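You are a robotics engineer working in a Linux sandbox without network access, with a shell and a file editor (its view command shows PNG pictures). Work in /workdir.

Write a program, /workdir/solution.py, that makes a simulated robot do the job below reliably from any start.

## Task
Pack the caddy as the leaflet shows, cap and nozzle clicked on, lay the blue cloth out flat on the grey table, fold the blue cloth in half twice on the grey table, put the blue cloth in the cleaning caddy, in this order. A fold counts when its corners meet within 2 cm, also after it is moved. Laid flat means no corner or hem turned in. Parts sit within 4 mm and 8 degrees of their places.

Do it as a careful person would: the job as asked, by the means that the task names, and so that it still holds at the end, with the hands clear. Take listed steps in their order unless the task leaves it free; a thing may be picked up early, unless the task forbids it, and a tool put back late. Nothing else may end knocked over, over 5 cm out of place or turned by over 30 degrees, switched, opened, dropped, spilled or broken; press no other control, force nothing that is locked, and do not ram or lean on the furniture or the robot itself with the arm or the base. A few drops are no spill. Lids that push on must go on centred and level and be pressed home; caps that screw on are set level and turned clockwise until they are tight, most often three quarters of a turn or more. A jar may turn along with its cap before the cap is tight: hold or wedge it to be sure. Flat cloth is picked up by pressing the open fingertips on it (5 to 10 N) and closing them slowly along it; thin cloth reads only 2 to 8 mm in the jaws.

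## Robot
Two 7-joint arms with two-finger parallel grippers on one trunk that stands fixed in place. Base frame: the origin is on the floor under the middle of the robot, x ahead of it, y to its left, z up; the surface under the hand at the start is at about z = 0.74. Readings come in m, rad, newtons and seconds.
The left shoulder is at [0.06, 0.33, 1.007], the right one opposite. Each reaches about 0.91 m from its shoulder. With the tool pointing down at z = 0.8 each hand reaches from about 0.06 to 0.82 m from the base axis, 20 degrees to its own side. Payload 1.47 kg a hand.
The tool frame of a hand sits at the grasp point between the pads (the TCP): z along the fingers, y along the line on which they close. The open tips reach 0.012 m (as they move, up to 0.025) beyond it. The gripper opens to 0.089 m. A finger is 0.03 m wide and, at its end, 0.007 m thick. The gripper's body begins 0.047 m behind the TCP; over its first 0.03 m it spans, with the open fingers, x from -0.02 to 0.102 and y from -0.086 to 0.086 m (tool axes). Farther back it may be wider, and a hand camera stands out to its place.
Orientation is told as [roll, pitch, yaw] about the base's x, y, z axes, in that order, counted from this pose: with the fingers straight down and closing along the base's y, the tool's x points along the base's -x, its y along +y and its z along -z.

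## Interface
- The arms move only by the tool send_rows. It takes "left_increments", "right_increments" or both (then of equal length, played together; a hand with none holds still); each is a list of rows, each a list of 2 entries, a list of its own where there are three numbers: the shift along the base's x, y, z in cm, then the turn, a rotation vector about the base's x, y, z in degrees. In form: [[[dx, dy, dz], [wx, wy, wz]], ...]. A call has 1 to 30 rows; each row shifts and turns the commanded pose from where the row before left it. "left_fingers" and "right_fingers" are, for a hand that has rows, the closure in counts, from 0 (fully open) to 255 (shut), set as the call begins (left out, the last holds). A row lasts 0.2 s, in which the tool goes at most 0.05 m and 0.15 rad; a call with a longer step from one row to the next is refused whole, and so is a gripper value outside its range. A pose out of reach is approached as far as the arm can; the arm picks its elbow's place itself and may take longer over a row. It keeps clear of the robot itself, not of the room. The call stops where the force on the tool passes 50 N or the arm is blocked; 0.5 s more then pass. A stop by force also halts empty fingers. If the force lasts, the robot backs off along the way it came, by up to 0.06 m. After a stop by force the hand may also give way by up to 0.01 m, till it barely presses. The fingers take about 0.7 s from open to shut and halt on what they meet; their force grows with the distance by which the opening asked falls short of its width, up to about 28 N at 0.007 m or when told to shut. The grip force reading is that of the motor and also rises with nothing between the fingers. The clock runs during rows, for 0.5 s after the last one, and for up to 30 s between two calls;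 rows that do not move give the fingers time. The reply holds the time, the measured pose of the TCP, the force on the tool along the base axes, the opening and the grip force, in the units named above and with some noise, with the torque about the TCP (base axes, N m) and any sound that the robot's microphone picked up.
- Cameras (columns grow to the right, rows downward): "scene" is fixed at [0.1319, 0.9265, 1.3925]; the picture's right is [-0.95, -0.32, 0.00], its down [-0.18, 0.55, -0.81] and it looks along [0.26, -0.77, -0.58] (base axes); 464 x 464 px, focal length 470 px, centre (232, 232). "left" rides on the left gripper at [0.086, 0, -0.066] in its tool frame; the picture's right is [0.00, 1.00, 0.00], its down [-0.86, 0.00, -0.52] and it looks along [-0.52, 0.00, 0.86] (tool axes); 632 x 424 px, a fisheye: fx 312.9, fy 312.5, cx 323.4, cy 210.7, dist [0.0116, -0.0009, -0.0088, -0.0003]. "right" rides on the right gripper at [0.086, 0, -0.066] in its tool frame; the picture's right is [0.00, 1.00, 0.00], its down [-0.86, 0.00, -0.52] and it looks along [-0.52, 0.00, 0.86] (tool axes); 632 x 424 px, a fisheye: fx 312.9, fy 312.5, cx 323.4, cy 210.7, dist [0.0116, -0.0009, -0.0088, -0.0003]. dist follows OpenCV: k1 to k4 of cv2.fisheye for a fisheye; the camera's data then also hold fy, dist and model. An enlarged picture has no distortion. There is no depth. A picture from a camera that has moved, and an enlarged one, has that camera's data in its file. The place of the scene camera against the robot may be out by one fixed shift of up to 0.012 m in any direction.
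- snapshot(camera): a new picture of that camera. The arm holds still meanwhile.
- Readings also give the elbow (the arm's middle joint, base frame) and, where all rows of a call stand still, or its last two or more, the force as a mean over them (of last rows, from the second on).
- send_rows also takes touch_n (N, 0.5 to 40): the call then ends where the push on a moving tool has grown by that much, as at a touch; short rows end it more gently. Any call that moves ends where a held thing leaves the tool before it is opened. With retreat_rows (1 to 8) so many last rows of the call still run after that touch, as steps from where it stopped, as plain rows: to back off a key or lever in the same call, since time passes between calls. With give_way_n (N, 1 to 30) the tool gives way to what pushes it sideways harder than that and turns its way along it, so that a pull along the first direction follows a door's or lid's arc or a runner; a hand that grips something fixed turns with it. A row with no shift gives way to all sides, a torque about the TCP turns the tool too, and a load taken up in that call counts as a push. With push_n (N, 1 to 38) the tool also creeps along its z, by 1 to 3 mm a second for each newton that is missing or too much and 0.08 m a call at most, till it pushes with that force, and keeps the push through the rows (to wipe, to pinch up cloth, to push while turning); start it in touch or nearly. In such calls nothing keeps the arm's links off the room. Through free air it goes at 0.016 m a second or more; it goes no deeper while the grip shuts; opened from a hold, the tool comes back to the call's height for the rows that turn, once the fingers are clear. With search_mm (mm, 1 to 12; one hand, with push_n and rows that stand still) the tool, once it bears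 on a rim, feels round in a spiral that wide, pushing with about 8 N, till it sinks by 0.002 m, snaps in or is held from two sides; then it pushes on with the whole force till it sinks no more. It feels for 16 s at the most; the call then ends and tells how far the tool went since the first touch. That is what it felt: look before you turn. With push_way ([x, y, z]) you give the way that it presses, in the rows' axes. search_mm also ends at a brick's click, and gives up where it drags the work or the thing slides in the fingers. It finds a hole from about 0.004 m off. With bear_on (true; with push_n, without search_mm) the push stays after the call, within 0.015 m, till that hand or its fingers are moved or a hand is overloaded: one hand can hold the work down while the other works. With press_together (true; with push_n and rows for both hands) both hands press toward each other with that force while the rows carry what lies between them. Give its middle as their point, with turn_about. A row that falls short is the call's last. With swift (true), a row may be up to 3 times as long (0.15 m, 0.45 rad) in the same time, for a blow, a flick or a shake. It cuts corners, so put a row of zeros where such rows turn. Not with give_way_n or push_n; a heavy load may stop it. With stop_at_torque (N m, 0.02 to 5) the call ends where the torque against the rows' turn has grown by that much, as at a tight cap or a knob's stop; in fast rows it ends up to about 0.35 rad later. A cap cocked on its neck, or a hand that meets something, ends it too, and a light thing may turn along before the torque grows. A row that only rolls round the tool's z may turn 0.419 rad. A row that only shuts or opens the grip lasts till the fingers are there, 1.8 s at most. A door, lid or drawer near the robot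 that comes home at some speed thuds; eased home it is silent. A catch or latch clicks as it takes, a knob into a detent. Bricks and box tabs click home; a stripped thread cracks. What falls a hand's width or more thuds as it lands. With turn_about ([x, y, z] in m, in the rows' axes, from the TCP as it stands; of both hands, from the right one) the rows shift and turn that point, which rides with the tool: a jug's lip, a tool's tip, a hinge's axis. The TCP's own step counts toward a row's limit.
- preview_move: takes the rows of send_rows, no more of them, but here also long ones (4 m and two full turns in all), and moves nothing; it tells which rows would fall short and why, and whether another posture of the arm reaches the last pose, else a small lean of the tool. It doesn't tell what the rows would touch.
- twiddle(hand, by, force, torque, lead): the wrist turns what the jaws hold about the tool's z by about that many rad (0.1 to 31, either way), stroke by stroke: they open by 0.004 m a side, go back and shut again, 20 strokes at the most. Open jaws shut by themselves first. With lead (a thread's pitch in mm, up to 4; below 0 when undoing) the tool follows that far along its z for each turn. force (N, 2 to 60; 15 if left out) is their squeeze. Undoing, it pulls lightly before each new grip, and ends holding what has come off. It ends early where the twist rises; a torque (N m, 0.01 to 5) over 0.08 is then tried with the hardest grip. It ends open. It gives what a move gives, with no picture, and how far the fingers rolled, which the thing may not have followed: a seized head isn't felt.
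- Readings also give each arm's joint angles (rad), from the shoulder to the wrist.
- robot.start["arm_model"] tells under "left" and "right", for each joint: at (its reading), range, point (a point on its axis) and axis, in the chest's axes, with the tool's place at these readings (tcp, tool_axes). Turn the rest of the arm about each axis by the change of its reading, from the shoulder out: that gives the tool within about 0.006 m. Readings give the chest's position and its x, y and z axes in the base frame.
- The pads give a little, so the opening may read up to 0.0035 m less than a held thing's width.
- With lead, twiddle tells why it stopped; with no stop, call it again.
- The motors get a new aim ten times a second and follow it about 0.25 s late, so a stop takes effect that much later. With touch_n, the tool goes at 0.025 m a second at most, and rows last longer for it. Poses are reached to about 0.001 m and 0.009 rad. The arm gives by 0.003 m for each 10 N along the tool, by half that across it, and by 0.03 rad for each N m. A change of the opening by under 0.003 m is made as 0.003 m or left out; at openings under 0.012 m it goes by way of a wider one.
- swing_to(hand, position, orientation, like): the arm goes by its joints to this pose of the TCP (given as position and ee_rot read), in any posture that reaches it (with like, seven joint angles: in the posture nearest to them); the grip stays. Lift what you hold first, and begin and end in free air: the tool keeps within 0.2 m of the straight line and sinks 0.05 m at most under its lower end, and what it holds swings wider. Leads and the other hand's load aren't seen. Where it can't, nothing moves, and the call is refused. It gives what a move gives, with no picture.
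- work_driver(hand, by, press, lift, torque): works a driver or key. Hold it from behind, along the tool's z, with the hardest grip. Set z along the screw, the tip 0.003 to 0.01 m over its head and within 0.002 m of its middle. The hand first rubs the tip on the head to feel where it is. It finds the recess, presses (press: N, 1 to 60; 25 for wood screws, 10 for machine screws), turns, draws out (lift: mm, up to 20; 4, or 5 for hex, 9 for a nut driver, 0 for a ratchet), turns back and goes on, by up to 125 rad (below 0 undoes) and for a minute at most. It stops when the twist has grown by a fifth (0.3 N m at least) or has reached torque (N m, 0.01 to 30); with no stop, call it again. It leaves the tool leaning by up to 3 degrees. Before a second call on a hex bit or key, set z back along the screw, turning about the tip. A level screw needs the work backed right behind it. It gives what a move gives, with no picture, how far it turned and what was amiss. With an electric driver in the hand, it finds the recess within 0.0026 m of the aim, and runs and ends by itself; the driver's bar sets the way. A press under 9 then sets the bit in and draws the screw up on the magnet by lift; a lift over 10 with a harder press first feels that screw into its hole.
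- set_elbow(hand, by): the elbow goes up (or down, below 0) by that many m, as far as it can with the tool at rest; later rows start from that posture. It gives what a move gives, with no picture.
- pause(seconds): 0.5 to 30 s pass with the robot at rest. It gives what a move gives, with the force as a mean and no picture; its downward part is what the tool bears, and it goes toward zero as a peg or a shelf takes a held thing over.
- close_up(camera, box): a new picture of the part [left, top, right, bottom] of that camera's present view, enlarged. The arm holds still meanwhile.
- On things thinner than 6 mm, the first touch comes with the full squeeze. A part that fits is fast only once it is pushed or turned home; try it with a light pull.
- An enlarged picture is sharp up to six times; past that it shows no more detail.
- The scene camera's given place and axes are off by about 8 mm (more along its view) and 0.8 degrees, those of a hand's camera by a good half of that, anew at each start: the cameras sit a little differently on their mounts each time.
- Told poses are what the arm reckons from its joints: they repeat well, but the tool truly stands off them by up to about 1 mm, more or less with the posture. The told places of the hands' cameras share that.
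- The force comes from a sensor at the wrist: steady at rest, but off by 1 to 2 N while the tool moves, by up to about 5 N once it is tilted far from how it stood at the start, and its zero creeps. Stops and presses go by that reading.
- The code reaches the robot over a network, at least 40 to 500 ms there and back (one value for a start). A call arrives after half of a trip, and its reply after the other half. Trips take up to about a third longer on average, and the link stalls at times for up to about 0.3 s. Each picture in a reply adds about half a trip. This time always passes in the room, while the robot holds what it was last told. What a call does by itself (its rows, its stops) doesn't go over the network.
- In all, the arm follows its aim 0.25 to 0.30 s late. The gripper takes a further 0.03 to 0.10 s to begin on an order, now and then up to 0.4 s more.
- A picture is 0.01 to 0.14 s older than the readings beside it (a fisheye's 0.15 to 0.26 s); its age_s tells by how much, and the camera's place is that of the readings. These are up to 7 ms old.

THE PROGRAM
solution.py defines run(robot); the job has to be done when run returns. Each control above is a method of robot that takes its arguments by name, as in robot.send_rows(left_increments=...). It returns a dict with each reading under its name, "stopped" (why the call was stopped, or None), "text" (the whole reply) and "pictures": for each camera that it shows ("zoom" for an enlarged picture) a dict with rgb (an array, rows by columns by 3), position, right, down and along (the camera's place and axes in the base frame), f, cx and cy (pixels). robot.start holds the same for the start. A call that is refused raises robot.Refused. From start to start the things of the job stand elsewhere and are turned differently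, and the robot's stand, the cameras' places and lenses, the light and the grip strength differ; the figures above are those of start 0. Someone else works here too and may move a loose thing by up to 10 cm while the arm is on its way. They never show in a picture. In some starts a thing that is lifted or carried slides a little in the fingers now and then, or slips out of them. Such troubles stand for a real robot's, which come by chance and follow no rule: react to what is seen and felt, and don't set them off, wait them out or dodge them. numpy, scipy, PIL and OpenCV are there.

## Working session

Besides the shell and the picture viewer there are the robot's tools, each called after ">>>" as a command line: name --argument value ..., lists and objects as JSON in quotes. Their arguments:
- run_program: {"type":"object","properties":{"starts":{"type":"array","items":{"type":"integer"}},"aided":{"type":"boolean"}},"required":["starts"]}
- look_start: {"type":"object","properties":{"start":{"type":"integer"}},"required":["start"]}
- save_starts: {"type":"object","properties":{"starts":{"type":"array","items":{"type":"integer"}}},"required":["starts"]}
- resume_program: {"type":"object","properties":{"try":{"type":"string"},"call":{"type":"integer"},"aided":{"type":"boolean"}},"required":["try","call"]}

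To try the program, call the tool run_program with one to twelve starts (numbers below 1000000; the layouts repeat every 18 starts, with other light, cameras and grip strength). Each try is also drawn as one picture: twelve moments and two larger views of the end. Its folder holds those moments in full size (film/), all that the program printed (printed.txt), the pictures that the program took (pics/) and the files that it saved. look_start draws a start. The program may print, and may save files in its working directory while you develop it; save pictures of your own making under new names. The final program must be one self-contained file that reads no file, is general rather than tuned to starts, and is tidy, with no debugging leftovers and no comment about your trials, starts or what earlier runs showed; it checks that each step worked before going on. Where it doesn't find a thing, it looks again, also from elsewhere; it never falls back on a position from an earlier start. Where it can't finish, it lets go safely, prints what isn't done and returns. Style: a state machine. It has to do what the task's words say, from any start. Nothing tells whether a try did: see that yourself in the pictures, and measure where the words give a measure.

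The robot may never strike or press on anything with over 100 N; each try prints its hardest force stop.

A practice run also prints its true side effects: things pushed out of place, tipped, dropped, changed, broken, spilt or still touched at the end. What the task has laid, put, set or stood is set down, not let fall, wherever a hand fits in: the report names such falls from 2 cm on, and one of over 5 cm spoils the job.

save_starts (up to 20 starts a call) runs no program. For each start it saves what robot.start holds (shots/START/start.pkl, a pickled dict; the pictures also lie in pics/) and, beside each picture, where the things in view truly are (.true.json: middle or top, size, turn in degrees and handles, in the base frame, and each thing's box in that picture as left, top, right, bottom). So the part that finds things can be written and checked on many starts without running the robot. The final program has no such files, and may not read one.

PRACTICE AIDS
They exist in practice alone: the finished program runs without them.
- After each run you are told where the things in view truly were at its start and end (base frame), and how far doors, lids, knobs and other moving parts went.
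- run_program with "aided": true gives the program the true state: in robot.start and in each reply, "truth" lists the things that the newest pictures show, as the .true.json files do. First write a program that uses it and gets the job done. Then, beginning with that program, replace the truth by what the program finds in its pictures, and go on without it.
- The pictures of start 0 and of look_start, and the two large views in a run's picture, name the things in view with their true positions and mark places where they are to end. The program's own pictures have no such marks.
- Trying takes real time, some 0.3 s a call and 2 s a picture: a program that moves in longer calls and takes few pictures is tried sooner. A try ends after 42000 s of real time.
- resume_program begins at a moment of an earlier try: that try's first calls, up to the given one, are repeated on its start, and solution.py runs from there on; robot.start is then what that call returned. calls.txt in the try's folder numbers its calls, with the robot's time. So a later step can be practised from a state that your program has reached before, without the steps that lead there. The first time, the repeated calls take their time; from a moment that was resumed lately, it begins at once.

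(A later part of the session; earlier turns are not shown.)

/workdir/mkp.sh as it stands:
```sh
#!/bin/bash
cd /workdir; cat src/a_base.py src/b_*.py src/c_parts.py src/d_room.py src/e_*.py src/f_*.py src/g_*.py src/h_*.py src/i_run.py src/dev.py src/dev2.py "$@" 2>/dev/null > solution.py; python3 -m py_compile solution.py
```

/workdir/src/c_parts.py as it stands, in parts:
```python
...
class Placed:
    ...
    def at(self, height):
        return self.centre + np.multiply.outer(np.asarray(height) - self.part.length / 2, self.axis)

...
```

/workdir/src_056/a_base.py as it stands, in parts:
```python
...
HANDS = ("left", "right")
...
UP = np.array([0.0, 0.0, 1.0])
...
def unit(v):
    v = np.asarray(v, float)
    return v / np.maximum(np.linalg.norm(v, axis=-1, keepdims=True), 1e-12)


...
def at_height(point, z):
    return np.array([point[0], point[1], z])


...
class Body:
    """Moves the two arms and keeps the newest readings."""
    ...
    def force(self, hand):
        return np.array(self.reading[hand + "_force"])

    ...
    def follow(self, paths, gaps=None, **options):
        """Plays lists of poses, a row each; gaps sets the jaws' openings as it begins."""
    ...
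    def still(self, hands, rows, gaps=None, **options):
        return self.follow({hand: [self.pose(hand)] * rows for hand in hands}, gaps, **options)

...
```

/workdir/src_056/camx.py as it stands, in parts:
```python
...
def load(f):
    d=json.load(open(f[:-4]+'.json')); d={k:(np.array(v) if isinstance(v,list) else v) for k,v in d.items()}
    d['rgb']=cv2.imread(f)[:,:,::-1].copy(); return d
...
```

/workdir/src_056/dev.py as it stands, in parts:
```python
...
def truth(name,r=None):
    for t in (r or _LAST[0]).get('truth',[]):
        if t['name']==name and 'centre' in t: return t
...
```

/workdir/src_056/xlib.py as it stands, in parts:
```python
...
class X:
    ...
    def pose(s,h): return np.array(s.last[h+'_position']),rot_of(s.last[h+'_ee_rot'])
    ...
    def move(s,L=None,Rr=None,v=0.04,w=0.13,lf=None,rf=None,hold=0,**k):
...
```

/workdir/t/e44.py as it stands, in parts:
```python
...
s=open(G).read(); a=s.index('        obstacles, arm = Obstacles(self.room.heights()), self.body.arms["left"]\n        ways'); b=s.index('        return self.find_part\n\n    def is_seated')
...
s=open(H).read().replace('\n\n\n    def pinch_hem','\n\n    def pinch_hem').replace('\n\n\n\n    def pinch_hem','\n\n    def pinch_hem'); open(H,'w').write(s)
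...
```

```bash
cd /workdir && cat > t/nz3.py <<'EOF'
import glob,re,numpy as np,sys,pickle
np.set_printoptions(precision=1,suppress=True)
for run in sys.argv[1:]:
    d=glob.glob('runs/'+run.replace('_','_start'))[0]
    C=pickle.load(open(d+'/calls.pkl','rb')); log=open(d+'/log.txt').read()
    a=int(re.search(r'#(\d+) t=\S+ real=\d+ SEAT_PART nozzle',log)[1]); h={'l':'left','r':'right'}[re.search(r'SEAT_PART nozzle \| (.)',log)[1]]
    m=re.search(r'#(\d+) t=\S+ real=\d+ CHECK_SEAT nozzle',log); b=int(m[1]) if m else a+10
    print(run, re.findall(r'PRESS_HOME nozzle|FIND_BASE nozzle|FIND_SEAT nozzle',log)); p0=None
    for n,name,k,r,_ in C[a:b]:
        T={t['name']:t for t in r.get('truth',[]) if 'centre' in t}
        if 'blower nozzle' not in T or 'air blower' not in T: print('  ',n,'-'); continue
        N,B=T['blower nozzle'],T['air blower']; p=np.array(r[h+'_position']); p0=p if p0 is None else p0
        print('  ',n,k.get('push_n',''),k.get('search_mm',''),'tcp',1000*(p-p0),'F',r[h+'_force'],'N-B',1000*(np.array(N['centre'])-B['centre']),'tilts',N['tilt'],B['tilt'],'gap %.1f'%(1000*r[h+'_finger_gap']),'CLICK' if 'click' in r['text'] or 'snap' in r['text'] else '')
EOF
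python3 t/nz3.py 059_131 057_131 059_135 055_117 055_114 055_113 055_121 049_22 047_69 059_143 059_137
```

```text
059_131 ['PRESS_HOME nozzle', 'FIND_BASE nozzle']
   111   tcp [0. 0. 0.] F [0.2, -0.1, 0.4] N-B [-1. -2. 73.] tilts 2 0 gap 14.7 
   112   tcp [ 0.4  0.5 -1.7] F [0.1, -0.2, 0.3] N-B [ 0. -2. 71.] tilts 2 0 gap 14.7 
   113 37  tcp [  0.3  -5.4 -12. ] F [-6.3, 3.0, 29.2] N-B [ -6. -12.  62.] tilts 35 3 gap 14.7 
   114 2  tcp [ -0.8  -3.4 -11.4] F [-2.1, -1.6, 9.9] N-B [ -5. -12.  63.] tilts 36 2 gap 14.7 
   115 36 5 tcp [ -4.8  -1.2 -10.3] F [2.5, -1.8, 8.4] N-B [-10. -11.  63.] tilts 36 3 gap 14.7 
   116 37  tcp [  0.   -3.7 -14.4] F [0.6, 2.0, 34.5] N-B [ -8. -13.  62.] tilts 37 1 gap 14.7 
   117 2  tcp [ -4.5  -2.2 -13.8] F [2.6, -3.4, 12.3] N-B [-10. -13.  62.] tilts 37 3 gap 14.7 
   118   tcp [ -4.2  -2.9 -12. ] F [0.2, -0.3, 0.3] N-B [-6. -9. 66.] tilts 27 0 gap 34.8 
   119   tcp [14.1 42.2 30.1] F [0.2, -0.2, 0.6] N-B [  6.  60. -46.] tilts 100 0 gap 34.8 
057_131 ['PRESS_HOME nozzle']
   103   tcp [0. 0. 0.] F [0.2, -0.3, 0.3] N-B [ 0. -3. 72.] tilts 2 0 gap 14.7 
   104   tcp [ 0.3 -0.5 -1.1] F [0.4, -0.1, 0.5] N-B [ 0. -2. 70.] tilts 2 0 gap 14.7 
   105 37  tcp [ -0.5  -7.  -12.2] F [-6.2, 1.2, 28.0] N-B [ -6. -14.  62.] tilts 39 2 gap 14.7 
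   106 2  tcp [ -1.1  -4.1 -11.2] F [-2.2, -2.3, 9.3] N-B [ -7. -12.  62.] tilts 40 2 gap 14.7 
   107 36 5 tcp [-6.6 -5.  -8.4] F [4.0, -0.4, 8.1] N-B [ -9. -13.  63.] tilts 38 2 gap 14.7 
   108 37  tcp [ -3.5  -8.1 -12.7] F [0.1, 4.1, 34.1] N-B [ -9. -15.  61.] tilts 42 2 gap 14.7 
   109 2  tcp [ -6.   -6.  -10.8] F [3.2, -0.8, 12.8] N-B [-10. -14.  61.] tilts 43 1 gap 14.7 
   110   tcp [ -5.8  -6.2 -10.7] F [0.0, -0.4, 0.3] N-B [ -7. -10.  67.] tilts 32 0 gap 34.8 
   111   tcp [11.3 36.4 33.2] F [0.0, -0.1, 0.5] N-B [-6. -9. 68.] tilts 29 0 gap 34.8 
059_135 ['PRESS_HOME nozzle']
   100   tcp [0. 0. 0.] F [-0.5, -0.4, 0.6] N-B [-2. -2. 74.] tilts 2 0 gap 14.8 
   101   tcp [ 0.4 -0.1 -2.5] F [-0.7, -0.7, 1.3] N-B [-1. -1. 70.] tilts 2 0 gap 14.8 
   102 37  tcp [ -0.1  -5.6 -11.9] F [-6.6, 4.2, 30.0] N-B [ -5. -11.  63.] tilts 29 1 gap 14.8 
   103 2  tcp [ -0.7  -3.3 -10.5] F [-2.7, -1.3, 12.1] N-B [-5. -8. 63.] tilts 26 0 gap 14.8 
   104 36 5 tcp [ 1.8  0.9 -9.5] F [-2.4, -3.4, 9.0] N-B [-4. -5. 64.] tilts 22 2 gap 14.8 
   105 37  tcp [  3.2  -2.4 -15.6] F [-7.3, 2.8, 32.4] N-B [-3. -6. 64.] tilts 17 1 gap 14.8 
   106 2  tcp [  3.2  -0.1 -14.1] F [-2.7, -3.9, 14.0] N-B [-3. -5. 63.] tilts 17 1 gap 14.8 
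   107   tcp [  3.5  -0.2 -14.1] F [-0.7, -0.8, 0.6] N-B [-1. -2. 65.] tilts 7 0 gap 34.0 
   108   tcp [27.1 46.  27.8] F [-0.6, -0.8, 0.6] N-B [-1. -2. 65.] tilts 7 0 gap 34.0 
055_117 ['PRESS_HOME nozzle', 'PRESS_HOME nozzle']
   95   tcp [0. 0. 0.] F [0.3, 0.0, 0.2] N-B [-2. -2. 73.] tilts 2 0 gap 14.9 
   96   tcp [ 0.8  0.5 -2. ] F [-0.1, -0.3, 0.5] N-B [-1. -2. 70.] tilts 2 0 gap 14.9 
   97 37  tcp [  0.4  -4.9 -12.5] F [-4.3, 3.2, 27.2] N-B [ -7. -13.  63.] tilts 37 1 gap 14.9 
   98 2  tcp [ -0.2  -2.9 -12.1] F [-1.0, -2.7, 9.8] N-B [ -8. -13.  62.] tilts 38 1 gap 14.9 
   99 36 5 tcp [ 1.9  0.9 -9.2] F [-1.5, -2.3, 10.0] N-B [-6. -9. 63.] tilts 35 3 gap 14.9 
   100 37  tcp [  2.5  -3.9 -14.2] F [-4.2, 0.8, 31.8] N-B [ -6. -12.  62.] tilts 34 1 gap 14.9 
   101 2  tcp [  1.7  -1.3 -12.9] F [-1.4, -4.0, 14.5] N-B [ -7. -10.  62.] tilts 34 1 gap 14.9 
   102   tcp [  0.6  -2.1 -12.9] F [0.1, -0.2, 0.0] N-B [-4. -6. 65.] tilts 21 0 gap 34.3 
   103   tcp [27.7 47.1 27.7] F [0.4, -0.3, -0.2] N-B [-4. -6. 65.] tilts 21 0 gap 34.3 
055_114 ['PRESS_HOME nozzle']
   155   tcp [0. 0. 0.] F [0.3, -0.6, 0.1] N-B [ 1. -1. 73.] tilts 2 0 gap 14.7 
   156   tcp [ 0.5 -1.2 -2. ] F [0.5, -0.7, 0.5] N-B [ 1. -2. 71.] tilts 2 0 gap 14.7 
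   157 37  tcp [  2.1  -4.7 -13.6] F [-0.9, -1.7, 28.8] N-B [  3. -12.  63.] tilts 32 0 gap 14.7 
   158 2  tcp [  1.1  -2.6 -12.9] F [0.8, -3.8, 4.3] N-B [  3. -12.  63.] tilts 31 0 gap 14.7 
   159 36 5 tcp [ -0.2   2.  -13.5] F [0.0, -2.5, 7.8] N-B [  3. -11.  64.] tilts 30 0 gap 14.7 
   160 37  tcp [  0.8   1.4 -21. ] F [-2.2, -0.1, 28.9] N-B [  4. -11.  62.] tilts 30 1 gap 14.3 
   161 2  tcp [  0.1   2.5 -20.3] F [0.1, -2.1, 5.0] N-B [  3. -10.  61.] tilts 29 0 gap 14.3 
   162   tcp [  0.6   1.2 -18.9] F [0.5, -0.6, -0.1] N-B [ 3. -5. 66.] tilts 15 0 gap 34.3 
   163   tcp [ 10.4 -38.9  32.4] F [0.4, -0.9, 0.0] N-B [ 3. -5. 66.] tilts 15 0 gap 34.3 
055_113 ['PRESS_HOME nozzle']
   93   tcp [0. 0. 0.] F [-0.3, 1.6, 1.1] N-B [-2. -2. 74.] tilts 1 0 gap 14.8 
   94   tcp [ 0.4 -0.2 -2.6] F [-0.4, 1.6, 1.9] N-B [-2. -2. 70.] tilts 1 0 gap 14.8 
   95 37  tcp [  1.2  -5.5 -12.6] F [-5.3, 5.1, 29.9] N-B [ -7. -14.  62.] tilts 40 2 gap 14.8 
   96 2  tcp [ -0.3  -3.7 -12.1] F [-0.8, -0.8, 9.4] N-B [ -8. -13.  61.] tilts 41 0 gap 14.8 
   97 36 5 tcp [ -4.5  -1.2 -10.5] F [2.5, -0.2, 10.4] N-B [-10. -12.  62.] tilts 38 3 gap 14.8 
   98 37  tcp [  0.1  -3.1 -14. ] F [-0.7, 6.1, 35.2] N-B [ -7. -13.  61.] tilts 38 1 gap 14.8 
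   99 2  tcp [ -4.4  -2.  -13. ] F [1.7, 0.0, 12.7] N-B [ -9. -13.  61.] tilts 38 3 gap 14.8 
   100   tcp [ -4.6  -2.4 -11.9] F [0.0, 1.7, 1.0] N-B [-3. -7. 65.] tilts 21 0 gap 34.0 
   101   tcp [15.7 42.4 31.1] F [-0.3, 1.4, 1.1] N-B [-3. -7. 65.] tilts 21 0 gap 34.0 
055_121 ['PRESS_HOME nozzle', 'PRESS_HOME nozzle']
   116   tcp [0. 0. 0.] F [0.3, 0.1, 0.3] N-B [ 1.  1. 73.] tilts 2 0 gap 14.4 
   117   tcp [-0.1  0.1 -1.9] F [0.2, 0.2, 0.7] N-B [ 1.  1. 70.] tilts 2 0 gap 14.4 
   118 37  tcp [  3.    2.4 -13.6] F [0.5, 2.1, 24.2] N-B [ 7.  7. 64.] tilts 25 0 gap 14.4 
   119 2  tcp [  1.9   1.8 -13. ] F [2.1, 1.5, 7.1] N-B [ 6.  6. 63.] tilts 24 1 gap 14.4 
   120 36 5 tcp [ -3.2   3.4 -12.7] F [2.3, -3.2, 9.3] N-B [ 5.  7. 64.] tilts 22 2 gap 14.4 
   121 37  tcp [ -1.    4.1 -20.5] F [2.3, -3.9, 28.8] N-B [ 6.  8. 63.] tilts 23 2 gap 14.0 
   122 2  tcp [ -2.8   4.5 -19.6] F [2.8, -1.5, 6.2] N-B [ 5.  8. 63.] tilts 22 2 gap 14.0 
   123   tcp [ -2.9   4.  -19.2] F [0.2, -0.1, 0.2] N-B [ 4.  2. 65.] tilts 12 0 gap 33.9 
   124   tcp [26.4 38.2 33.9] F [0.3, -0.2, 0.3] N-B [ 4.  2. 65.] tilts 12 0 gap 33.9 
049_22 ['PRESS_HOME nozzle']
   131   tcp [0. 0. 0.] F [-0.4, 2.4, 1.4] N-B [ 0. -1. 72.] tilts 1 0 gap 14.7 
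   132   tcp [ 0.4  0.1 -2. ] F [-0.3, 2.6, 2.2] N-B [ 0. -1. 69.] tilts 1 0 gap 14.7 
   133 37  tcp [  1.8   1.3 -14.3] F [-3.3, 2.2, 25.4] N-B [ 0.  2. 65.] tilts 5 1 gap 14.7 
   134 2  tcp [  0.3   0.8 -13.9] F [0.3, 2.8, 2.7] N-B [ 0.  1. 64.] tilts 4 0 gap 14.7 
   135 36 5 tcp [  2.7   5.3 -12.4] F [-2.3, -0.6, 10.3] N-B [ 1.  4. 66.] tilts 4 3 gap 14.7 
   136 37  tcp [  4.2   6.9 -19.8] F [-5.0, -1.6, 31.9] N-B [ 2.  7. 64.] tilts 13 4 gap 14.7 
   137 2  tcp [  3.7   6.3 -19. ] F [-0.6, 2.5, 5.8] N-B [ 2.  6. 64.] tilts 11 3 gap 14.7 
   138   tcp [  3.5   6.3 -18.7] F [-0.4, 3.0, 1.7] N-B [ 0.  2. 65.] tilts 4 0 gap 33.9 
   139   tcp [15.5 50.9 36.2] F [0.1, 2.7, 1.6] N-B [ 0.  2. 65.] tilts 4 0 gap 33.9 
047_69 ['PRESS_HOME nozzle']
   112   tcp [0. 0. 0.] F [0.0, -0.1, -0.2] N-B [ 1.  4. 72.] tilts 1 0 gap 14.5 
   113   tcp [ 0.2 -0.2 -0.6] F [-0.1, -0.3, 0.2] N-B [ 1.  3. 70.] tilts 1 0 gap 14.5 
   114 37  tcp [  5.3   2.  -12. ] F [-2.2, 6.9, 29.9] N-B [ 7. 13. 62.] tilts 40 1 gap 14.5 
   115 2  tcp [  3.2   2.1 -11.5] F [2.1, 2.8, 6.9] N-B [ 7. 13. 61.] tilts 40 1 gap 14.5 
   116 36 5 tcp [-2.3  1.5 -8. ] F [1.8, -0.9, 7.0] N-B [ 3. 11. 62.] tilts 38 6 gap 14.5 
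   117 37  tcp [  3.4   1.5 -17.5] F [4.0, 1.4, 27.9] N-B [ 4.  9. 62.] tilts 25 0 gap 14.1 
   118 2  tcp [ -0.6   2.1 -16.2] F [3.1, 0.4, 9.8] N-B [ 3.  9. 62.] tilts 25 3 gap 14.1 
   119   tcp [ -0.5   2.  -16.7] F [0.3, -0.3, -0.3] N-B [ 2.  4. 66.] tilts 11 0 gap 34.0 
   120   tcp [-28.  -37.6  33.9] F [0.2, -0.3, -0.5] N-B [ 2.  4. 66.] tilts 11 0 gap 34.0 
059_143 []
   146   tcp [0. 0. 0.] F [0.4, 0.0, 0.3] N-B [ 1.  0. 72.] tilts 0 0 gap 14.7 
   147   tcp [ 0.1 -0.3 -1.7] F [0.1, 0.2, 1.2] N-B [ 1.  0. 70.] tilts 2 0 gap 14.7 
   148 37  tcp [  2.2  -0.4 -14.7] F [-0.9, 0.2, 21.0] N-B [ 2.  0. 61.] tilts 7 0 gap 14.5 CLICK
   149 2  tcp [  1.3  -0.3 -14.2] F [1.3, 0.2, 3.6] N-B [ 2.  0. 61.] tilts 6 0 gap 14.5 
   150   tcp [  0.3   0.5 -15.2] F [0.3, 0.3, 0.6] N-B [ 2.  0. 62.] tilts 6 0 gap 34.8 
   151   tcp [46.  11.2 41.7] F [0.1, 0.3, 0.3] N-B [ 2.  0. 62.] tilts 6 0 gap 34.8 
059_137 []
   142   tcp [0. 0. 0.] F [-0.4, 0.5, 0.2] N-B [ 0.  2. 72.] tilts 5 0 gap 14.9 
   143   tcp [ 0.3 -0.2 -2.1] F [-0.6, 0.6, 0.8] N-B [ 0.  2. 69.] tilts 5 0 gap 14.9 
   144 37  tcp [  1.3  -1.9 -15.9] F [-5.0, -1.0, 24.6] N-B [ 1.  0. 60.] tilts 1 1 gap 14.3 CLICK
   145 2  tcp [  0.9  -0.2 -15.8] F [-0.9, 0.5, 4.2] N-B [ 1.  1. 60.] tilts 1 1 gap 14.3 
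   146   tcp [  0.1  -0.1 -18.2] F [-0.4, 0.7, 0.4] N-B [ 0.  0. 61.] tilts 0 0 gap 34.4 
   147   tcp [ 12.8 -44.5  39.9] F [0.2, 0.2, 0.1] N-B [ 0.  0. 61.] tilts 0 0 gap 34.4 
```

```bash
cd /workdir && cat > t/nz4.py <<'EOF'
import glob,re,numpy as np,sys,pickle
from scipy.spatial.transform import Rotation
np.set_printoptions(precision=1,suppress=True)
rows=[]
for d in sorted(glob.glob('runs/04[5-9]*')+glob.glob('runs/0[5-9]*')):
    try: C=pickle.load(open(d+'/calls.pkl','rb')); log=open(d+'/log.txt').read()
    except Exception: continue
    if len(sys.argv)>1 and not re.search(sys.argv[1],d): continue
    m=re.search(r'#(\d+) t=\S+ real=\d+ SEAT_PART nozzle \| (.)',log)
    if not m: continue
    a=int(m[1]); h={'l':'left','r':'right'}[m[2]]; grip=re.findall(r'plan \w+ (g\S+)',log[:m.start()])[-1]
    def st(i):
        r=C[i][3]; T={t['name']:t for t in r.get('truth',[]) if 'centre' in t}
        R=Rotation.from_euler('xyz',r[h+'_ee_rot']).as_matrix()@np.diag([-1,1,-1.]); f=R[:,2]*[1,1,0]; f/=np.linalg.norm(f); B=np.array([f,np.cross([0,0,1],f),[0,0,1]])
        return 1000*B@(np.array(T['blower nozzle']['centre'])-T['air blower']['centre']),T['blower nozzle']['tilt'],1000*B@r[h+'_position'],B@r[h+'_force'],'click' in r['text'] or 'snap' in r['text']
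    try: s0,s1,s2=st(a),st(a+1),st(a+2)
    except Exception as e: continue
    rows.append((s0[0][0],d[5:].replace('start',''),h[0],grip,s0[0][:2],s0[1],s1[0],s1[1],'tcp',(s2[2]-s0[2]),'F',s2[3],s2[0][:2],s2[1],'CLICK' if s2[4] else ''))
for r in sorted(rows,key=lambda r:r[0]): print(*r[1:])
EOF
python3 t/nz4.py | tr -s ' '
```

```text
045_38 l g-45/13 [-4.1 -0.1] 1 [-3.4 1.2 71. ] 1 tcp [ 8.4 -1.2 -14.2] F [-4.8 -4.2 21.4] [-5.6 1.7] 17 
055_101 r g100/32 [-2.4 1.4] 2 [-2.4 1.4 71. ] 2 tcp [-5.1 2.5 -7.7] F [-7.6 -2.5 31.4] [-8.1 3. ] 26 
049_33 r g-45/13 [-2.2 -0.1] 1 [-2.2 -0.1 70. ] 1 tcp [ 3.6 -3.5 -14.8] F [ 0.7 4.8 23.8] [-0.9 -0.5] 2 CLICK
055_121 r g-45/13 [-1.4 -0. ] 2 [-1.4 -0. 70. ] 2 tcp [ -1. 0.5 -13.6] F [-1.8 -1.1 24.2] [-9.9 0. ] 25 
048_78 r g-45/13 [-1.2 -0.7] 1 [-1.5 -1.7 71. ] 1 tcp [ -0.7 -9.1 -17.3] F [-0.4 1.3 26. ] [-9.5 -0.6] 26 
045_50 l g100/32 [-1.2 0.7] 0 [-1. -0.3 68. ] 4 tcp [ 4.2 2.3 -12.3] F [-2. -4.4 30.6] [2.9 0.8] 3 CLICK
049_25 l g-45/13 [-1.2 0.7] 0 [-1. -0.3 68. ] 1 tcp [ 4.1 2.2 -12.4] F [-5.2 -6.4 27.4] [4.8 1.3] 12 
055_114 r g-45/13 [-1.2 -0.7] 2 [-2.2 -0.5 71. ] 2 tcp [ -2.1 -8.7 -13.6] F [-1.4 1.3 28.8] [-12.4 0. ] 32 
049_43 r g-45/13 [-1. -1.] 1 [-1. -0. 68.] 1 tcp [ -0. 1.3 -17. ] F [ 1.1 -8.3 26.4] [-1. 1.] 1 CLICK
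059_143 r g-45/13 [-1. 0.2] 0 [-1. 0.2 70. ] 2 tcp [ -0.3 1.8 -14.7] F [ 0.8 -0.4 21. ] [-1.9 0.5] 7 CLICK
055_116 r g-45/13 [-0.9 0.5] 1 [ 0. 0. 68.] 1 tcp [ -1.6 -1.9 -19.2] F [ 1.5 1.1 22.9] [-0.9 0.5] 1 CLICK
049_31 r g-45/13 [-0.7 0.7] 1 [-0.7 -0.7 68. ] 1 tcp [ -4.3 0.5 -17. ] F [ 1.4 -2.3 18.9] [-0.7 0.7] 1 CLICK
048_80 r g-45/13 [-0.5 -0.9] 1 [-0.5 -0.9 68. ] 1 tcp [ -2.5 2.7 -19.1] F [ 4.4 3.6 24.5] [-1.4 -0.4] 1 CLICK
059_142 r g-45/13 [-0.4 1.4] 1 [-0.9 0.5 71. ] 1 tcp [ -5.5 -2.4 -16.4] F [ 2. -3.3 23.4] [-0.9 0.5] 1 CLICK
049_56 l g-45/13 [-0.3 1. ] 1 [ 0.7 1.2 68. ] 1 tcp [ 10.7 -2.1 -14.4] F [-3. -4.1 21.7] [3.6 2. ] 6 CLICK
045_42 r g-45/13 [-0.3 -1. ] 1 [-1. 0.3 68. ] 1 tcp [ -1.8 -0.2 -19.6] F [ 2.6 3.8 24.4] [-3.2 -0.2] 9 CLICK
049_49 r g-45/13 [-0. 1.4] 1 [ 0. 0. 67.] 1 tcp [ 7. 0.2 -18.6] F [ 2. -0.1 19.6] [0. 0.] 1 CLICK
047_58 r g-45/13 [0. 0.] 1 [ 0. 0. 69.] 1 tcp [ -1.7 1.4 -14.7] F [ 3.5 -2.9 32.9] [-1.2 0.7] 1 CLICK
048_77 l g-45/13 [0. 0.] 1 [-0.5 0.9 68. ] 1 tcp [ 1.1 5. -16.9] F [-3.1 -5.8 25.8] [1.2 1.9] 2 CLICK
049_29 r g100/12 [0. 0.] 1 [ 0. 0. 68.] 1 tcp [ -4.2 2.1 -16.9] F [-1.5 -1.8 25.2] [-1. -0.3] 2 CLICK
055_112 r g-45/13 [0. 0.] 2 [ 0. 0. 68.] 2 tcp [ -1.4 1.3 -18.5] F [ 2.5 -1.2 21. ] [0. 0.] 0 CLICK
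047_67 r g-45/13 [ 0. -1.4] 1 [ 0. 0. 68.] 1 tcp [ 1.4 1. -17. ] F [ 1.8 0.3 20. ] [-0.7 0.7] 0 CLICK
059_140 l g100/32 [0.4 2.2] 1 [ 0.4 2.2 70. ] 1 tcp [ 3.1 3. -10.4] F [ 2.6 -2.3 27.5] [9.6 2.7] 27 
049_65 r g-45/13 [ 0.5 -2.2] 1 [-0.3 -1. 67. ] 1 tcp [ -4.7 3.6 -19.8] F [ 2.1 4.5 21.8] [-1.2 -0.7] 2 CLICK
045_52 r g-45/13 [0.5 0.9] 0 [-0.9 0.5 68. ] 0 tcp [ -4.6 -0.6 -16.7] F [ 3. -1.5 23.3] [0. 0.] 1 CLICK
055_119 r g-45/13 [ 0.7 -1.2] 1 [ 0. 0. 68.] 1 tcp [ 1.4 -5.7 -17.6] F [ 1.6 4.7 24.4] [-1.5 -1.7] 2 CLICK
045_53 r g-45/13 [0.7 0.7] 1 [ 0. 0. 67.] 1 tcp [ 2.9 0.5 -18. ] F [ 4.6 -2.2 21.4] [-0.7 0.7] 1 CLICK
047_68 r g-45/13 [ 0.7 -0.7] 1 [ 0. 0. 68.] 1 tcp [ -0. 1.8 -13.4] F [ 3.3 -2.1 33.2] [-1.4 0. ] 1 CLICK
048_86 r g-45/13 [ 0.7 -0.7] 1 [ 1.4 -0. 68. ] 1 tcp [ -0.9 1. -15.7] F [ 1. -1.6 23.6] [0. 0.] 0 CLICK
048_75 r g-45/13 [0.7 0.7] 1 [-0. 1.4 68. ] 1 tcp [ -4.1 0.7 -17.3] F [ 1.2 -4.6 24.6] [0. 0.] 0 CLICK
047_57 r g-45/13 [ 0.7 -0.7] 3 [ 0.7 -0.7 68. ] 3 tcp [ -2.6 0.8 -17.2] F [ 2.4 -3.1 26.1] [-0.7 0.7] 0 CLICK
045_36 r g-45/13 [ 0.7 -0.7] 1 [ 0. 0. 68.] 1 tcp [ -1.9 1.2 -17. ] F [ 1. -2.3 22.3] [-0.7 -0.7] 1 CLICK
047_54 r g-45/13 [ 0.9 -0.5] 1 [-0.9 0.5 69. ] 1 tcp [ -0.7 0.8 -16.9] F [ 1.3 -0.6 19.5] [-2.7 -0.7] 9 CLICK
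048_88 r g-45/13 [ 0.9 -0.5] 1 [ 0.9 -0.5 70. ] 1 tcp [ 4.9 4.7 -16.1] F [ 0.3 -0.2 23. ] [0. 0.] 0 CLICK
048_89 r g-45/13 [1. 0.3] 2 [ 1. 0.3 69. ] 2 tcp [ -1.4 1.5 -14.7] F [ 3.1 -4.9 26.1] [0.7 1.2] 1 CLICK
053_101 r g-45/13 [ 1. -0.3] 1 [ 1. -0.3 68. ] 2 tcp [ 0.1 -4. -17.4] F [ 0.2 3.7 23.8] [-0.3 -1. ] 1 CLICK
048_74 l g-45/13 [1. 0.3] 2 [ 0. 0. 68.] 2 tcp [ 10.8 -1.9 -12.1] F [-1.6 -4.4 24.3] [7. 0.8] 13 
049_22 r g-45/13 [1. 0.2] 1 [ 1. 0.2 69. ] 1 tcp [ -3.3 2.4 -14.3] F [-1.3 -3.7 25.4] [-1.9 -0.5] 5 
047_61 r g-45/13 [ 1. -1.] 1 [ 0. 0. 68.] 1 tcp [ -0.8 2.3 -18.7] F [ 2.3 -3.4 24.6] [0. 0.] 1 CLICK
055_115 r g-45/13 [1. 0.] 1 [ 0. 0. 67.] 1 tcp [ -1.6 1.7 -15.5] F [ 0.3 -5.3 25.9] [-1. -0.] 0 CLICK
048_82 r g-45/13 [1. 0.] 1 [ 0. 0. 70.] 1 tcp [ 6. -1.8 -17.1] F [ 0.5 -6. 31. ] [-1. 1.] 1 CLICK
047_64 r g-45/13 [ 1. -0.] 1 [-0. -1. 68.] 2 tcp [ -0.6 1.9 -19.2] F [-0.5 -5.9 25.8] [0. 1.] 1 CLICK
045_51 r g-45/13 [ 1. -1.7] 3 [ 1. -1.7 70. ] 3 tcp [ 7. -4.7 -11.2] F [-0.1 3. 21.9] [ 0.3 -4.5] 0 
055_118 r g-45/13 [ 1. -1.] 1 [ 0. 0. 70.] 1 tcp [ 0.6 2.2 -18.3] F [-0.2 -3.9 22.1] [-0. 1.] 1 CLICK
047_63 l g-45/13 [ 1.4 -0.4] 1 [ 0. 0. 70.] 1 tcp [ 5.4 2.3 -16.5] F [-3.9 -7.7 26.7] [1.3 1.8] 2 CLICK
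047_59 l g-45/13 [ 1.4 -0.4] 1 [ 1.4 -0.4 70. ] 1 tcp [ 8.4 5.6 -14.3] F [-1.9 -6.8 29.2] [3.5 1.9] 10 
049_21 r g-45/13 [1.4 0. ] 2 [ 0. 0. 68.] 2 tcp [ 4.6 0.6 -17.8] F [ 1.4 -1. 21.5] [0. 0.] 0 CLICK
045_39 r g-45/13 [1.4 0. ] 4 [ 0.7 0.7 70. ] 3 tcp [ 1.1 1.3 -11.1] F [ 5.2 -2.9 29.5] [9.2 2.1] 28 
048_72 r g-45/13 [1.4 1.4] 1 [ 0. 1.4 70. ] 1 tcp [ -3.2 -0.2 -17. ] F [ 1.3 -2.8 23.4] [0. 0.] 0 CLICK
048_73 r g-45/13 [ 1.4 -1.4] 1 [ 1.4 -1.4 70. ] 1 tcp [ -5.4 -1.6 -17.3] F [-3.5 8.3 26. ] [ 1.4 -1.4] 1 CLICK
055_122 l g100/32 [ 1.5 -1.7] 0 [ 1.2 -0.7 71. ] 0 tcp [ 2.4 3.8 -8.2] F [ 2.7 -3.1 31.6] [11.4 0.1] 30 
045_47 r g-45/13 [ 1.7 -1.5] 0 [ 1.7 -1.5 70. ] 1 tcp [ 4.9 -8.9 -14.8] F [ 2.7 5.1 26.1] [ 3.9 -1. ] 11 
059_144 r g-45/13 [1.7 1. ] 1 [ 1.2 1.9 70. ] 1 tcp [ -1.2 0.1 -15.1] F [ 0.8 -3.1 23.5] [0. 0.] 0 CLICK
049_24 r g-45/13 [ 1.9 -0.5] 1 [ 1. -0.3 69. ] 2 tcp [ -1.8 -2.5 -17.5] F [ 2.4 1.9 24.4] [-1. 0.3] 1 CLICK
055_120 r g-45/13 [1.9 0.5] 1 [ 1. 0.3 69. ] 2 tcp [ -2.4 1.1 -16.1] F [ 2.4 -3.8 24.6] [-1.9 -0.5] 4 CLICK
059_123 r g-45/13 [ 1.9 -0.5] 1 [ 1. -0.3 68. ] 2 tcp [ -1.4 -2. -15.4] F [-6.6 6.1 29.3] [ 1. -0.3] 2 CLICK
059_137 r g-45/13 [ 1.9 -0.5] 5 [ 1.9 -0.5 69. ] 5 tcp [ 0.7 -4.2 -15.9] F [ 0.3 5.1 24.6] [-0.3 -1. ] 1 CLICK
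049_39 r g-45/13 [ 2.1 -0.7] 4 [ 0.7 -0.7 71. ] 4 tcp [ 4.9 0.7 -13.7] F [ 0.7 -3.8 23.9] [-0.7 0.7] 1 CLICK
048_84 r g-45/13 [ 2.2 -0.4] 4 [ 1.2 -0.7 68. ] 4 tcp [ -1.4 1.6 -17.3] F [ 1.6 -3.1 24. ] [0. 0.] 1 CLICK
045_48 r g-45/13 [ 2.2 -0.4] 3 [ 1. 0.3 68. ] 3 tcp [ -0.4 0.6 -17.8] F [ 3.2 -2.2 23.6] [-1. -0.3] 1 CLICK
059_131 l g-45/13 [2.2 0.1] 2 [ 1.7 1. 71. ] 2 tcp [ 7.5 3.4 -12. ] F [ 0.5 -7. 29.2] [13.4 0.8] 35 
057_131 l g-45/13 [2.6 1.5] 2 [ 1.7 1. 70. ] 2 tcp [ 9.4 3.5 -12.2] F [ 2. -6. 28.] [15.1 1.8] 39 
055_117 l g-45/13 [ 2.7 -0.8] 2 [ 2.2 0.1 70. ] 2 tcp [ 10.4 1.9 -12.5] F [-0.7 -5.3 27.2] [14.8 0.1] 37 
059_135 l g-45/13 [ 2.7 -0.7] 2 [ 1.4 -0.4 70. ] 2 tcp [ 5.9 2.6 -11.9] F [-0.4 -7.8 30. ] [12. 1.1] 29 
055_113 l g-45/13 [ 2.7 -0.7] 1 [ 2.7 -0.7 70. ] 1 tcp [ 8.1 4.3 -12.6] F [-1.8 -7.1 29.9] [15.6 0.8] 40 
047_69 r g-45/13 [4. 1.1] 1 [ 3.1 0.6 70. ] 1 tcp [ 1.6 -2.9 -12. ] F [ 4.9 5.3 29.9] [14.8 0.4] 40 
```

```bash
cd /workdir && sed -n 108,114p runs/059_start131/calls.txt; sed -n 150,279p src/a_base.py
```

```text
108 245.9 s close_up
109 248.5 s send_rows
110 248.8 s close_up
111 250.9 s send_rows
112 252.4 s send_rows
113 254.4 s send_rows
114 255.6 s send_rows
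        return np.nan_to_num(np.minimum(q - self.low, self.high - q).min(-1), nan=-1.0)


class Body:
    """Moves the two arms and keeps the newest readings."""

    STEP, TURN = 0.048, 0.145

    def __init__(self, robot):
        self.robot = robot
        self.reading = robot.start
        self.arms = {hand: Arm(robot.start, hand) for hand in HANDS}

    def call(self, name, **arguments):
        reply = getattr(self.robot, name)(**arguments)
        if "left_position" in reply:
            self.reading = reply
        return reply

    def pose(self, hand):
        R = Rotation.from_euler("xyz", self.reading[hand + "_ee_rot"]).as_matrix() @ TOOL_DOWN
        return np.array(self.reading[hand + "_position"]), R

    def at(self, hand):
        return np.array(self.reading[hand + "_position"])

    def joints(self, hand):
        return np.array(self.reading[hand + "_joint angles"])

    def gap(self, hand):
        return self.reading[hand + "_finger_gap"]

    def grips(self, hand):
        return self.reading[hand + "_grip_force"] > 12

    def force(self, hand):
        return np.array(self.reading[hand + "_force"])

    def has_bumped(self, hand):
        """Whether the last move ended against something in the room."""
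        stopped = self.reading["stopped"] or ""
        return np.linalg.norm(self.force(hand)) > 12 or "force" in stopped or "outside" in stopped

    def follow(self, paths, gaps=None, **options):
        """Plays lists of poses, a row each; gaps sets the jaws' openings as it begins."""
        count = max(len(path) for path in paths.values())
        rows = {}
        for hand, path in paths.items():
            poses = [self.pose(hand)] + list(path) + [path[-1]] * (count - len(path))
            rows[hand] = [[(100 * (b[0] - a[0])).tolist(), np.degrees(rotvec(b[1] @ a[1].T)).tolist()]
                          for a, b in zip(poses, poses[1:])]
        for first in range(0, count, 30):
            arguments = {hand + "_increments": rows[hand][first:first + 30] for hand in rows}
            for hand, gap in (gaps or {}).items():
                arguments[hand + "_fingers"] = int(np.clip(round(255 * (1 - gap / FULL_GAP)), 0, 255))
            reply = self.call("send_rows", **arguments, **options)
            if reply["stopped"]:
                break
        return reply

    def line(self, start, end, count):
        swing = rotvec(end[1] @ start[1].T)
        return [(start[0] + s * (end[0] - start[0]), turn(s * swing) @ start[1])
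                for s in np.arange(1, count + 1) / count]

    def rows_needed(self, start, end, step):
        return max(1, int(np.ceil(max(np.linalg.norm(end[0] - start[0]) / step,
                                      np.linalg.norm(rotvec(end[1] @ start[1].T)) / self.TURN))))

    def through(self, routes, step=STEP):
        """Rows along straight legs through the given poses, the hands keeping pace leg by leg."""
        paths = {hand: [] for hand in routes}
        last = {hand: self.pose(hand) for hand in routes}
        for leg in range(max(len(route) for route in routes.values())):
            ends = {hand: route[min(leg, len(route) - 1)] for hand, route in routes.items()}
            ends = {hand: (np.asarray(p, float), last[hand][1] if R is None else R) for hand, (p, R) in ends.items()}
            count = max(self.rows_needed(last[hand], ends[hand], step) for hand in routes)
            for hand in routes:
                paths[hand] += self.line(last[hand], ends[hand], count)
            last = ends
        return paths

    def rows_along(self, hand, poses, step=STEP):
        """Rows at an even pace along a chain of poses, keeping its sharp corners."""
        poses = [self.pose(hand)] + poses
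        path, kept = [], poses[0]
        for pose, after in zip(poses[1:], poses[2:] + [None]):
            straight = after is not None and angle(pose[0] - kept[0], after[0] - pose[0]) < 0.5
            passed_by = straight and self.rows_needed(kept, after, step) == 1
            if not passed_by and not np.allclose(pose[0], kept[0], atol=1e-6):
                path, kept = path + self.line(kept, pose, self.rows_needed(kept, pose, step)), pose
        return path

    def move(self, hand, p, R=None, gap=None, step=STEP, **options):
        return self.follow(self.through({hand: [(p, R)]}, step), None if gap is None else {hand: gap}, **options)

    def still(self, hands, rows, gaps=None, **options):
        return self.follow({hand: [self.pose(hand)] * rows for hand in hands}, gaps, **options)

    def way_round(self, hand, p, R, pieces=10):
        """Poses on the way to a pose that keep the joints off their stops."""
        arm, now = self.arms[hand], self.joints(hand)
        goal = arm.posture(p, R)
        if np.isnan(goal[0]):
            return self.line(self.pose(hand), (p, R), pieces)
        shares = np.arange(pieces + 1)[:, None] / pieces
        places, turns, _, _ = arm.forward(now + shares * (goal - now))
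        places[:, 2] = self.at(hand)[2] + shares[:, 0] * (p[2] - self.at(hand)[2])
        return list(zip(places[1:-1], turns[1:-1])) + [(p, R)]

    def keeps_posture(self, hand, path):
        """Whether those rows leave the elbow up and the joints off their stops."""
        arm = self.arms[hand]
        passed, usual = arm.track(self.joints(hand), path), arm.posture(*path[-1])
        return np.isnan(usual[0]) or (np.abs(passed[4:, [0, 6]]).max(initial=0) < arm.high[0] - 0.02
                                      and arm.slack(passed[-1]) > min(0.15, arm.slack(usual) - 0.08)
                                      and arm.elbow(passed[-1])[2] > arm.elbow(usual)[2] - 0.1)

    def swing(self, hand, p, R):
        """Goes by the joints into the usual posture for a pose, and tells whether the robot would."""
        like, orientation = self.arms[hand].posture(p, R), Rotation.from_matrix(R @ TOOL_DOWN).as_euler("xyz")
        arguments = {"position": np.asarray(p).tolist(), "orientation": orientation.tolist(), "like": like.tolist()}
        try:
            return not np.isnan(like[0]) and not self.call("swing_to", hand=hand, **arguments)["stopped"]
        except self.robot.Refused:
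            return False

    def is_at(self, hand, p, R, within=0.003):
        now, turned = self.pose(hand)
        return np.linalg.norm(now - p) < within and np.linalg.norm(rotvec(R @ turned.T)) < 12 * within
```

```bash
cd /workdir && cat > exp/nz1.py <<'EOF'
def experiment(robot):
    if 'arm_model' not in robot.start:
        import glob
        robot.start['arm_model']=None
    b=Body.__new__(Body); b.robot=robot; b.reading=robot.start
    h=min(HANDS,key=b.gap); p0,R=b.pose(h); f=unit(R[:,2]*[1,1,0]); B=np.array([f,np.cross(UP,f),UP])
    def st(r=None):
        r=r or b.reading; N,L=truth('blower nozzle',r),truth('air blower',r)
        return (1000*B@(np.array(N['centre'])-L['centre'])).round(1),N['tilt'],L['tilt'],'tcp',(1000*B@(b.at(h)-p0)).round(1),'F',(B@b.force(h)).round(1)
    b.still([h],2); d=st()[0]; print('begin',*st()); p0=p0-np.r_[d[:2],0]@B/1000
    for off in ((2.5,0),(-2.5,0),(0,2),(0,-2),(3.5,0),(-3.5,0),(2,2)):
        p=p0+np.r_[off,0]@B/1000
        b.follow({h:[(p,R)]*3}); a=st()[0]
        b.move(h,p-0.016*UP,R,step=0.003,touch_n=3); s=st()
        here=b.at(h)
        b.follow({h:[(here+0.002*np.r_[w,0]@B,R) for w in ((0,0),(0,0),(1,0),(1,0),(0,0),(-1,0),(-1,0),(0,0),(0,0))]},push_n=3,push_way=[0,0,-1])
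        print(off,'above',a,'down',*s[:5],'| wiggle',*st())
        b.follow({h:[(at_height(b.at(h),p0[2]),R)]*2})
EOF
./mkp.sh exp/nz1.py
```

```text
(no output)
```

>>> resume_program --try "059_start131" --call 111 --aided true

```text
start 131: the program ran to its end; ended at 299 s after 29 calls; force stops 0; side effects: cc nozzle is still touched; picture: runs/060_start131/film.png
truly, at the start (base frame, m): cleaning caddy middle [0.417, -0.348, 0.755], turned 25.0 degrees; screen spray middle [0.561, 0.254, 0.758], turned -175.0 degrees; keyboard brush middle [0.393, 0.349, 0.802], turned -86.0 degrees; air blower middle [0.533, 0.464, 0.766], turned -2.0 degrees; spray cap middle [0.336, 0.379, 0.773], turned 66.0 degrees; blower nozzle middle [0.205, 0.307, 0.746], turned -29.0 degrees; blue cloth middle [0.45, 0.09, 0.759], its own corners [[0.491, 0.197, 0.741], [0.421, 0.1, 0.741], [0.368, -0.042, 0.741], [0.555, 0.11, 0.742]], 26% lying open; grey table top [0.595, 0.015, 0.74], turned 90.0 degrees; cleaning caddy top [0.432, -0.381, 0.745], turned 25.0 degrees; parts board middle [0.393, 0.349, 0.753], turned -86.0 degrees
truly, at the end (base frame, m): cleaning caddy middle [0.416, -0.348, 0.755], turned 25.0 degrees; screen spray middle [0.29, -0.277, 0.798], turned 102.0 degrees; keyboard brush middle [0.366, -0.241, 0.802], turned -116.0 degrees; air blower middle [0.444, -0.206, 0.793], turned 120.0 degrees; spray cap middle [0.29, -0.277, 0.843], turned 19.0 degrees; blower nozzle middle [0.444, -0.208, 0.863], turned -164.0 degrees; blue cloth middle [0.45, 0.09, 0.759], its own corners [[0.491, 0.197, 0.741], [0.421, 0.1, 0.741], [0.368, -0.042, 0.741], [0.555, 0.11, 0.742]], 26% lying open; grey table top [0.595, 0.015,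 0.74], turned 90.0 degrees; cleaning caddy top [0.431, -0.381, 0.745], turned 25.0 degrees; blue plug middle [0.482, -0.779, 0.746], turned 0.0 degrees; teal t-shirt middle [0.813, -0.385, 0.776], its own corners (two of the hem, then the upper outer ends) [[0.734, -0.39, 0.745], [0.806, -0.382, 0.745], [0.862, -0.484, 0.745], [0.758, -0.309, 0.745]], the middle of its top edge [0.897, -0.408, 0.749], 20% lying open; blue plug middle [0.534, -0.787, 0.746], turned 0.0 degrees; returns basket middle [0.81, -0.395, 0.76], turned -90.0 degrees
truly, parts that move: cardboard file low outer wall turns from 90 (shut) to 0 (open) degrees: 0 at the start, 0 to 0 on the way, 0 at the end; cardboard file low wall top turns from 90 (shut) to 0 (open) degrees: -0 at the start, -0 to -0 on the way, -0 at the end; cardboard file low inner wall turns from 90 (shut) to 0 (open) degrees: -0 at the start, -0 to -0 on the way, -0 at the end
begin [ 1.7  1.  73. ] 2 0 tcp [-0.2  0.1  0.3] F [0.3 0.2 0.4]
(2.5, 0) above [ 3.6 -0.2 73. ] down [ 3.6 -0.2 71. ] 2 0 tcp [ 3.1  0.1 -1.6] | wiggle [ 3.1  0.7 70. ] 2 0 tcp [ 2.7 -0.1 -1.6] F [0.5 0.6 3.1]
(-2.5, 0) above [-1.4  0.4 73. ] down [-1.4  0.4 68. ] 3 0 tcp [-1.9  0.5 -3.3] | wiggle [-1.4  0.4 68. ] 3 0 tcp [-2.2  0.5 -3. ] F [ 0.5 -0.1  3.2]
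(0, 2) above [-1.   1.7 73. ] down [-0.5  0.9 68. ] 2 0 tcp [ 0.2  2.  -3.3] | wiggle [-0.5  0.9 68. ] 3 1 tcp [ 0.4  2.4 -3.4] F [ 0.  -0.7  3.6]
(0, -2) above [-0.7 -2.7 73. ] down [ 0.1 -2.2 70. ] 2 0 tcp [-0.1 -1.2 -1.3] | wiggle [-1.2 -1.9 70. ] 3 0 tcp [-0.6 -1.8 -1.4] F [0.4 0.8 2.7]
(3.5, 0) above [ 3.6 -0.2 72. ] down [ 2.7 -0.7 71. ] 2 0 tcp [ 3.7 -0.2 -1.2] | wiggle [ 3.6 -0.2 70. ] 2 0 tcp [ 3.8  0.4 -1.4] F [-0.2 -0.   3.8]
(-3.5, 0) above [-5.   0.6 72. ] down [-3.6  0.2 70. ] 2 0 tcp [-3.4  1.  -1.7] | wiggle [-4.5 -0.3 70. ] 2 0 tcp [-3.7  0.9 -1.7] F [-0.2 -0.1  2.8]
(2, 2) above [ 1.7  1.  73. ] down [ 2.1  2.4 70. ] 2 0 tcp [ 2.3  2.3 -1.5] | wiggle [ 1.2  1.9 71. ] 2 0 tcp [ 1.7  2.  -1.6] F [0.3 0.5 2.8]
```

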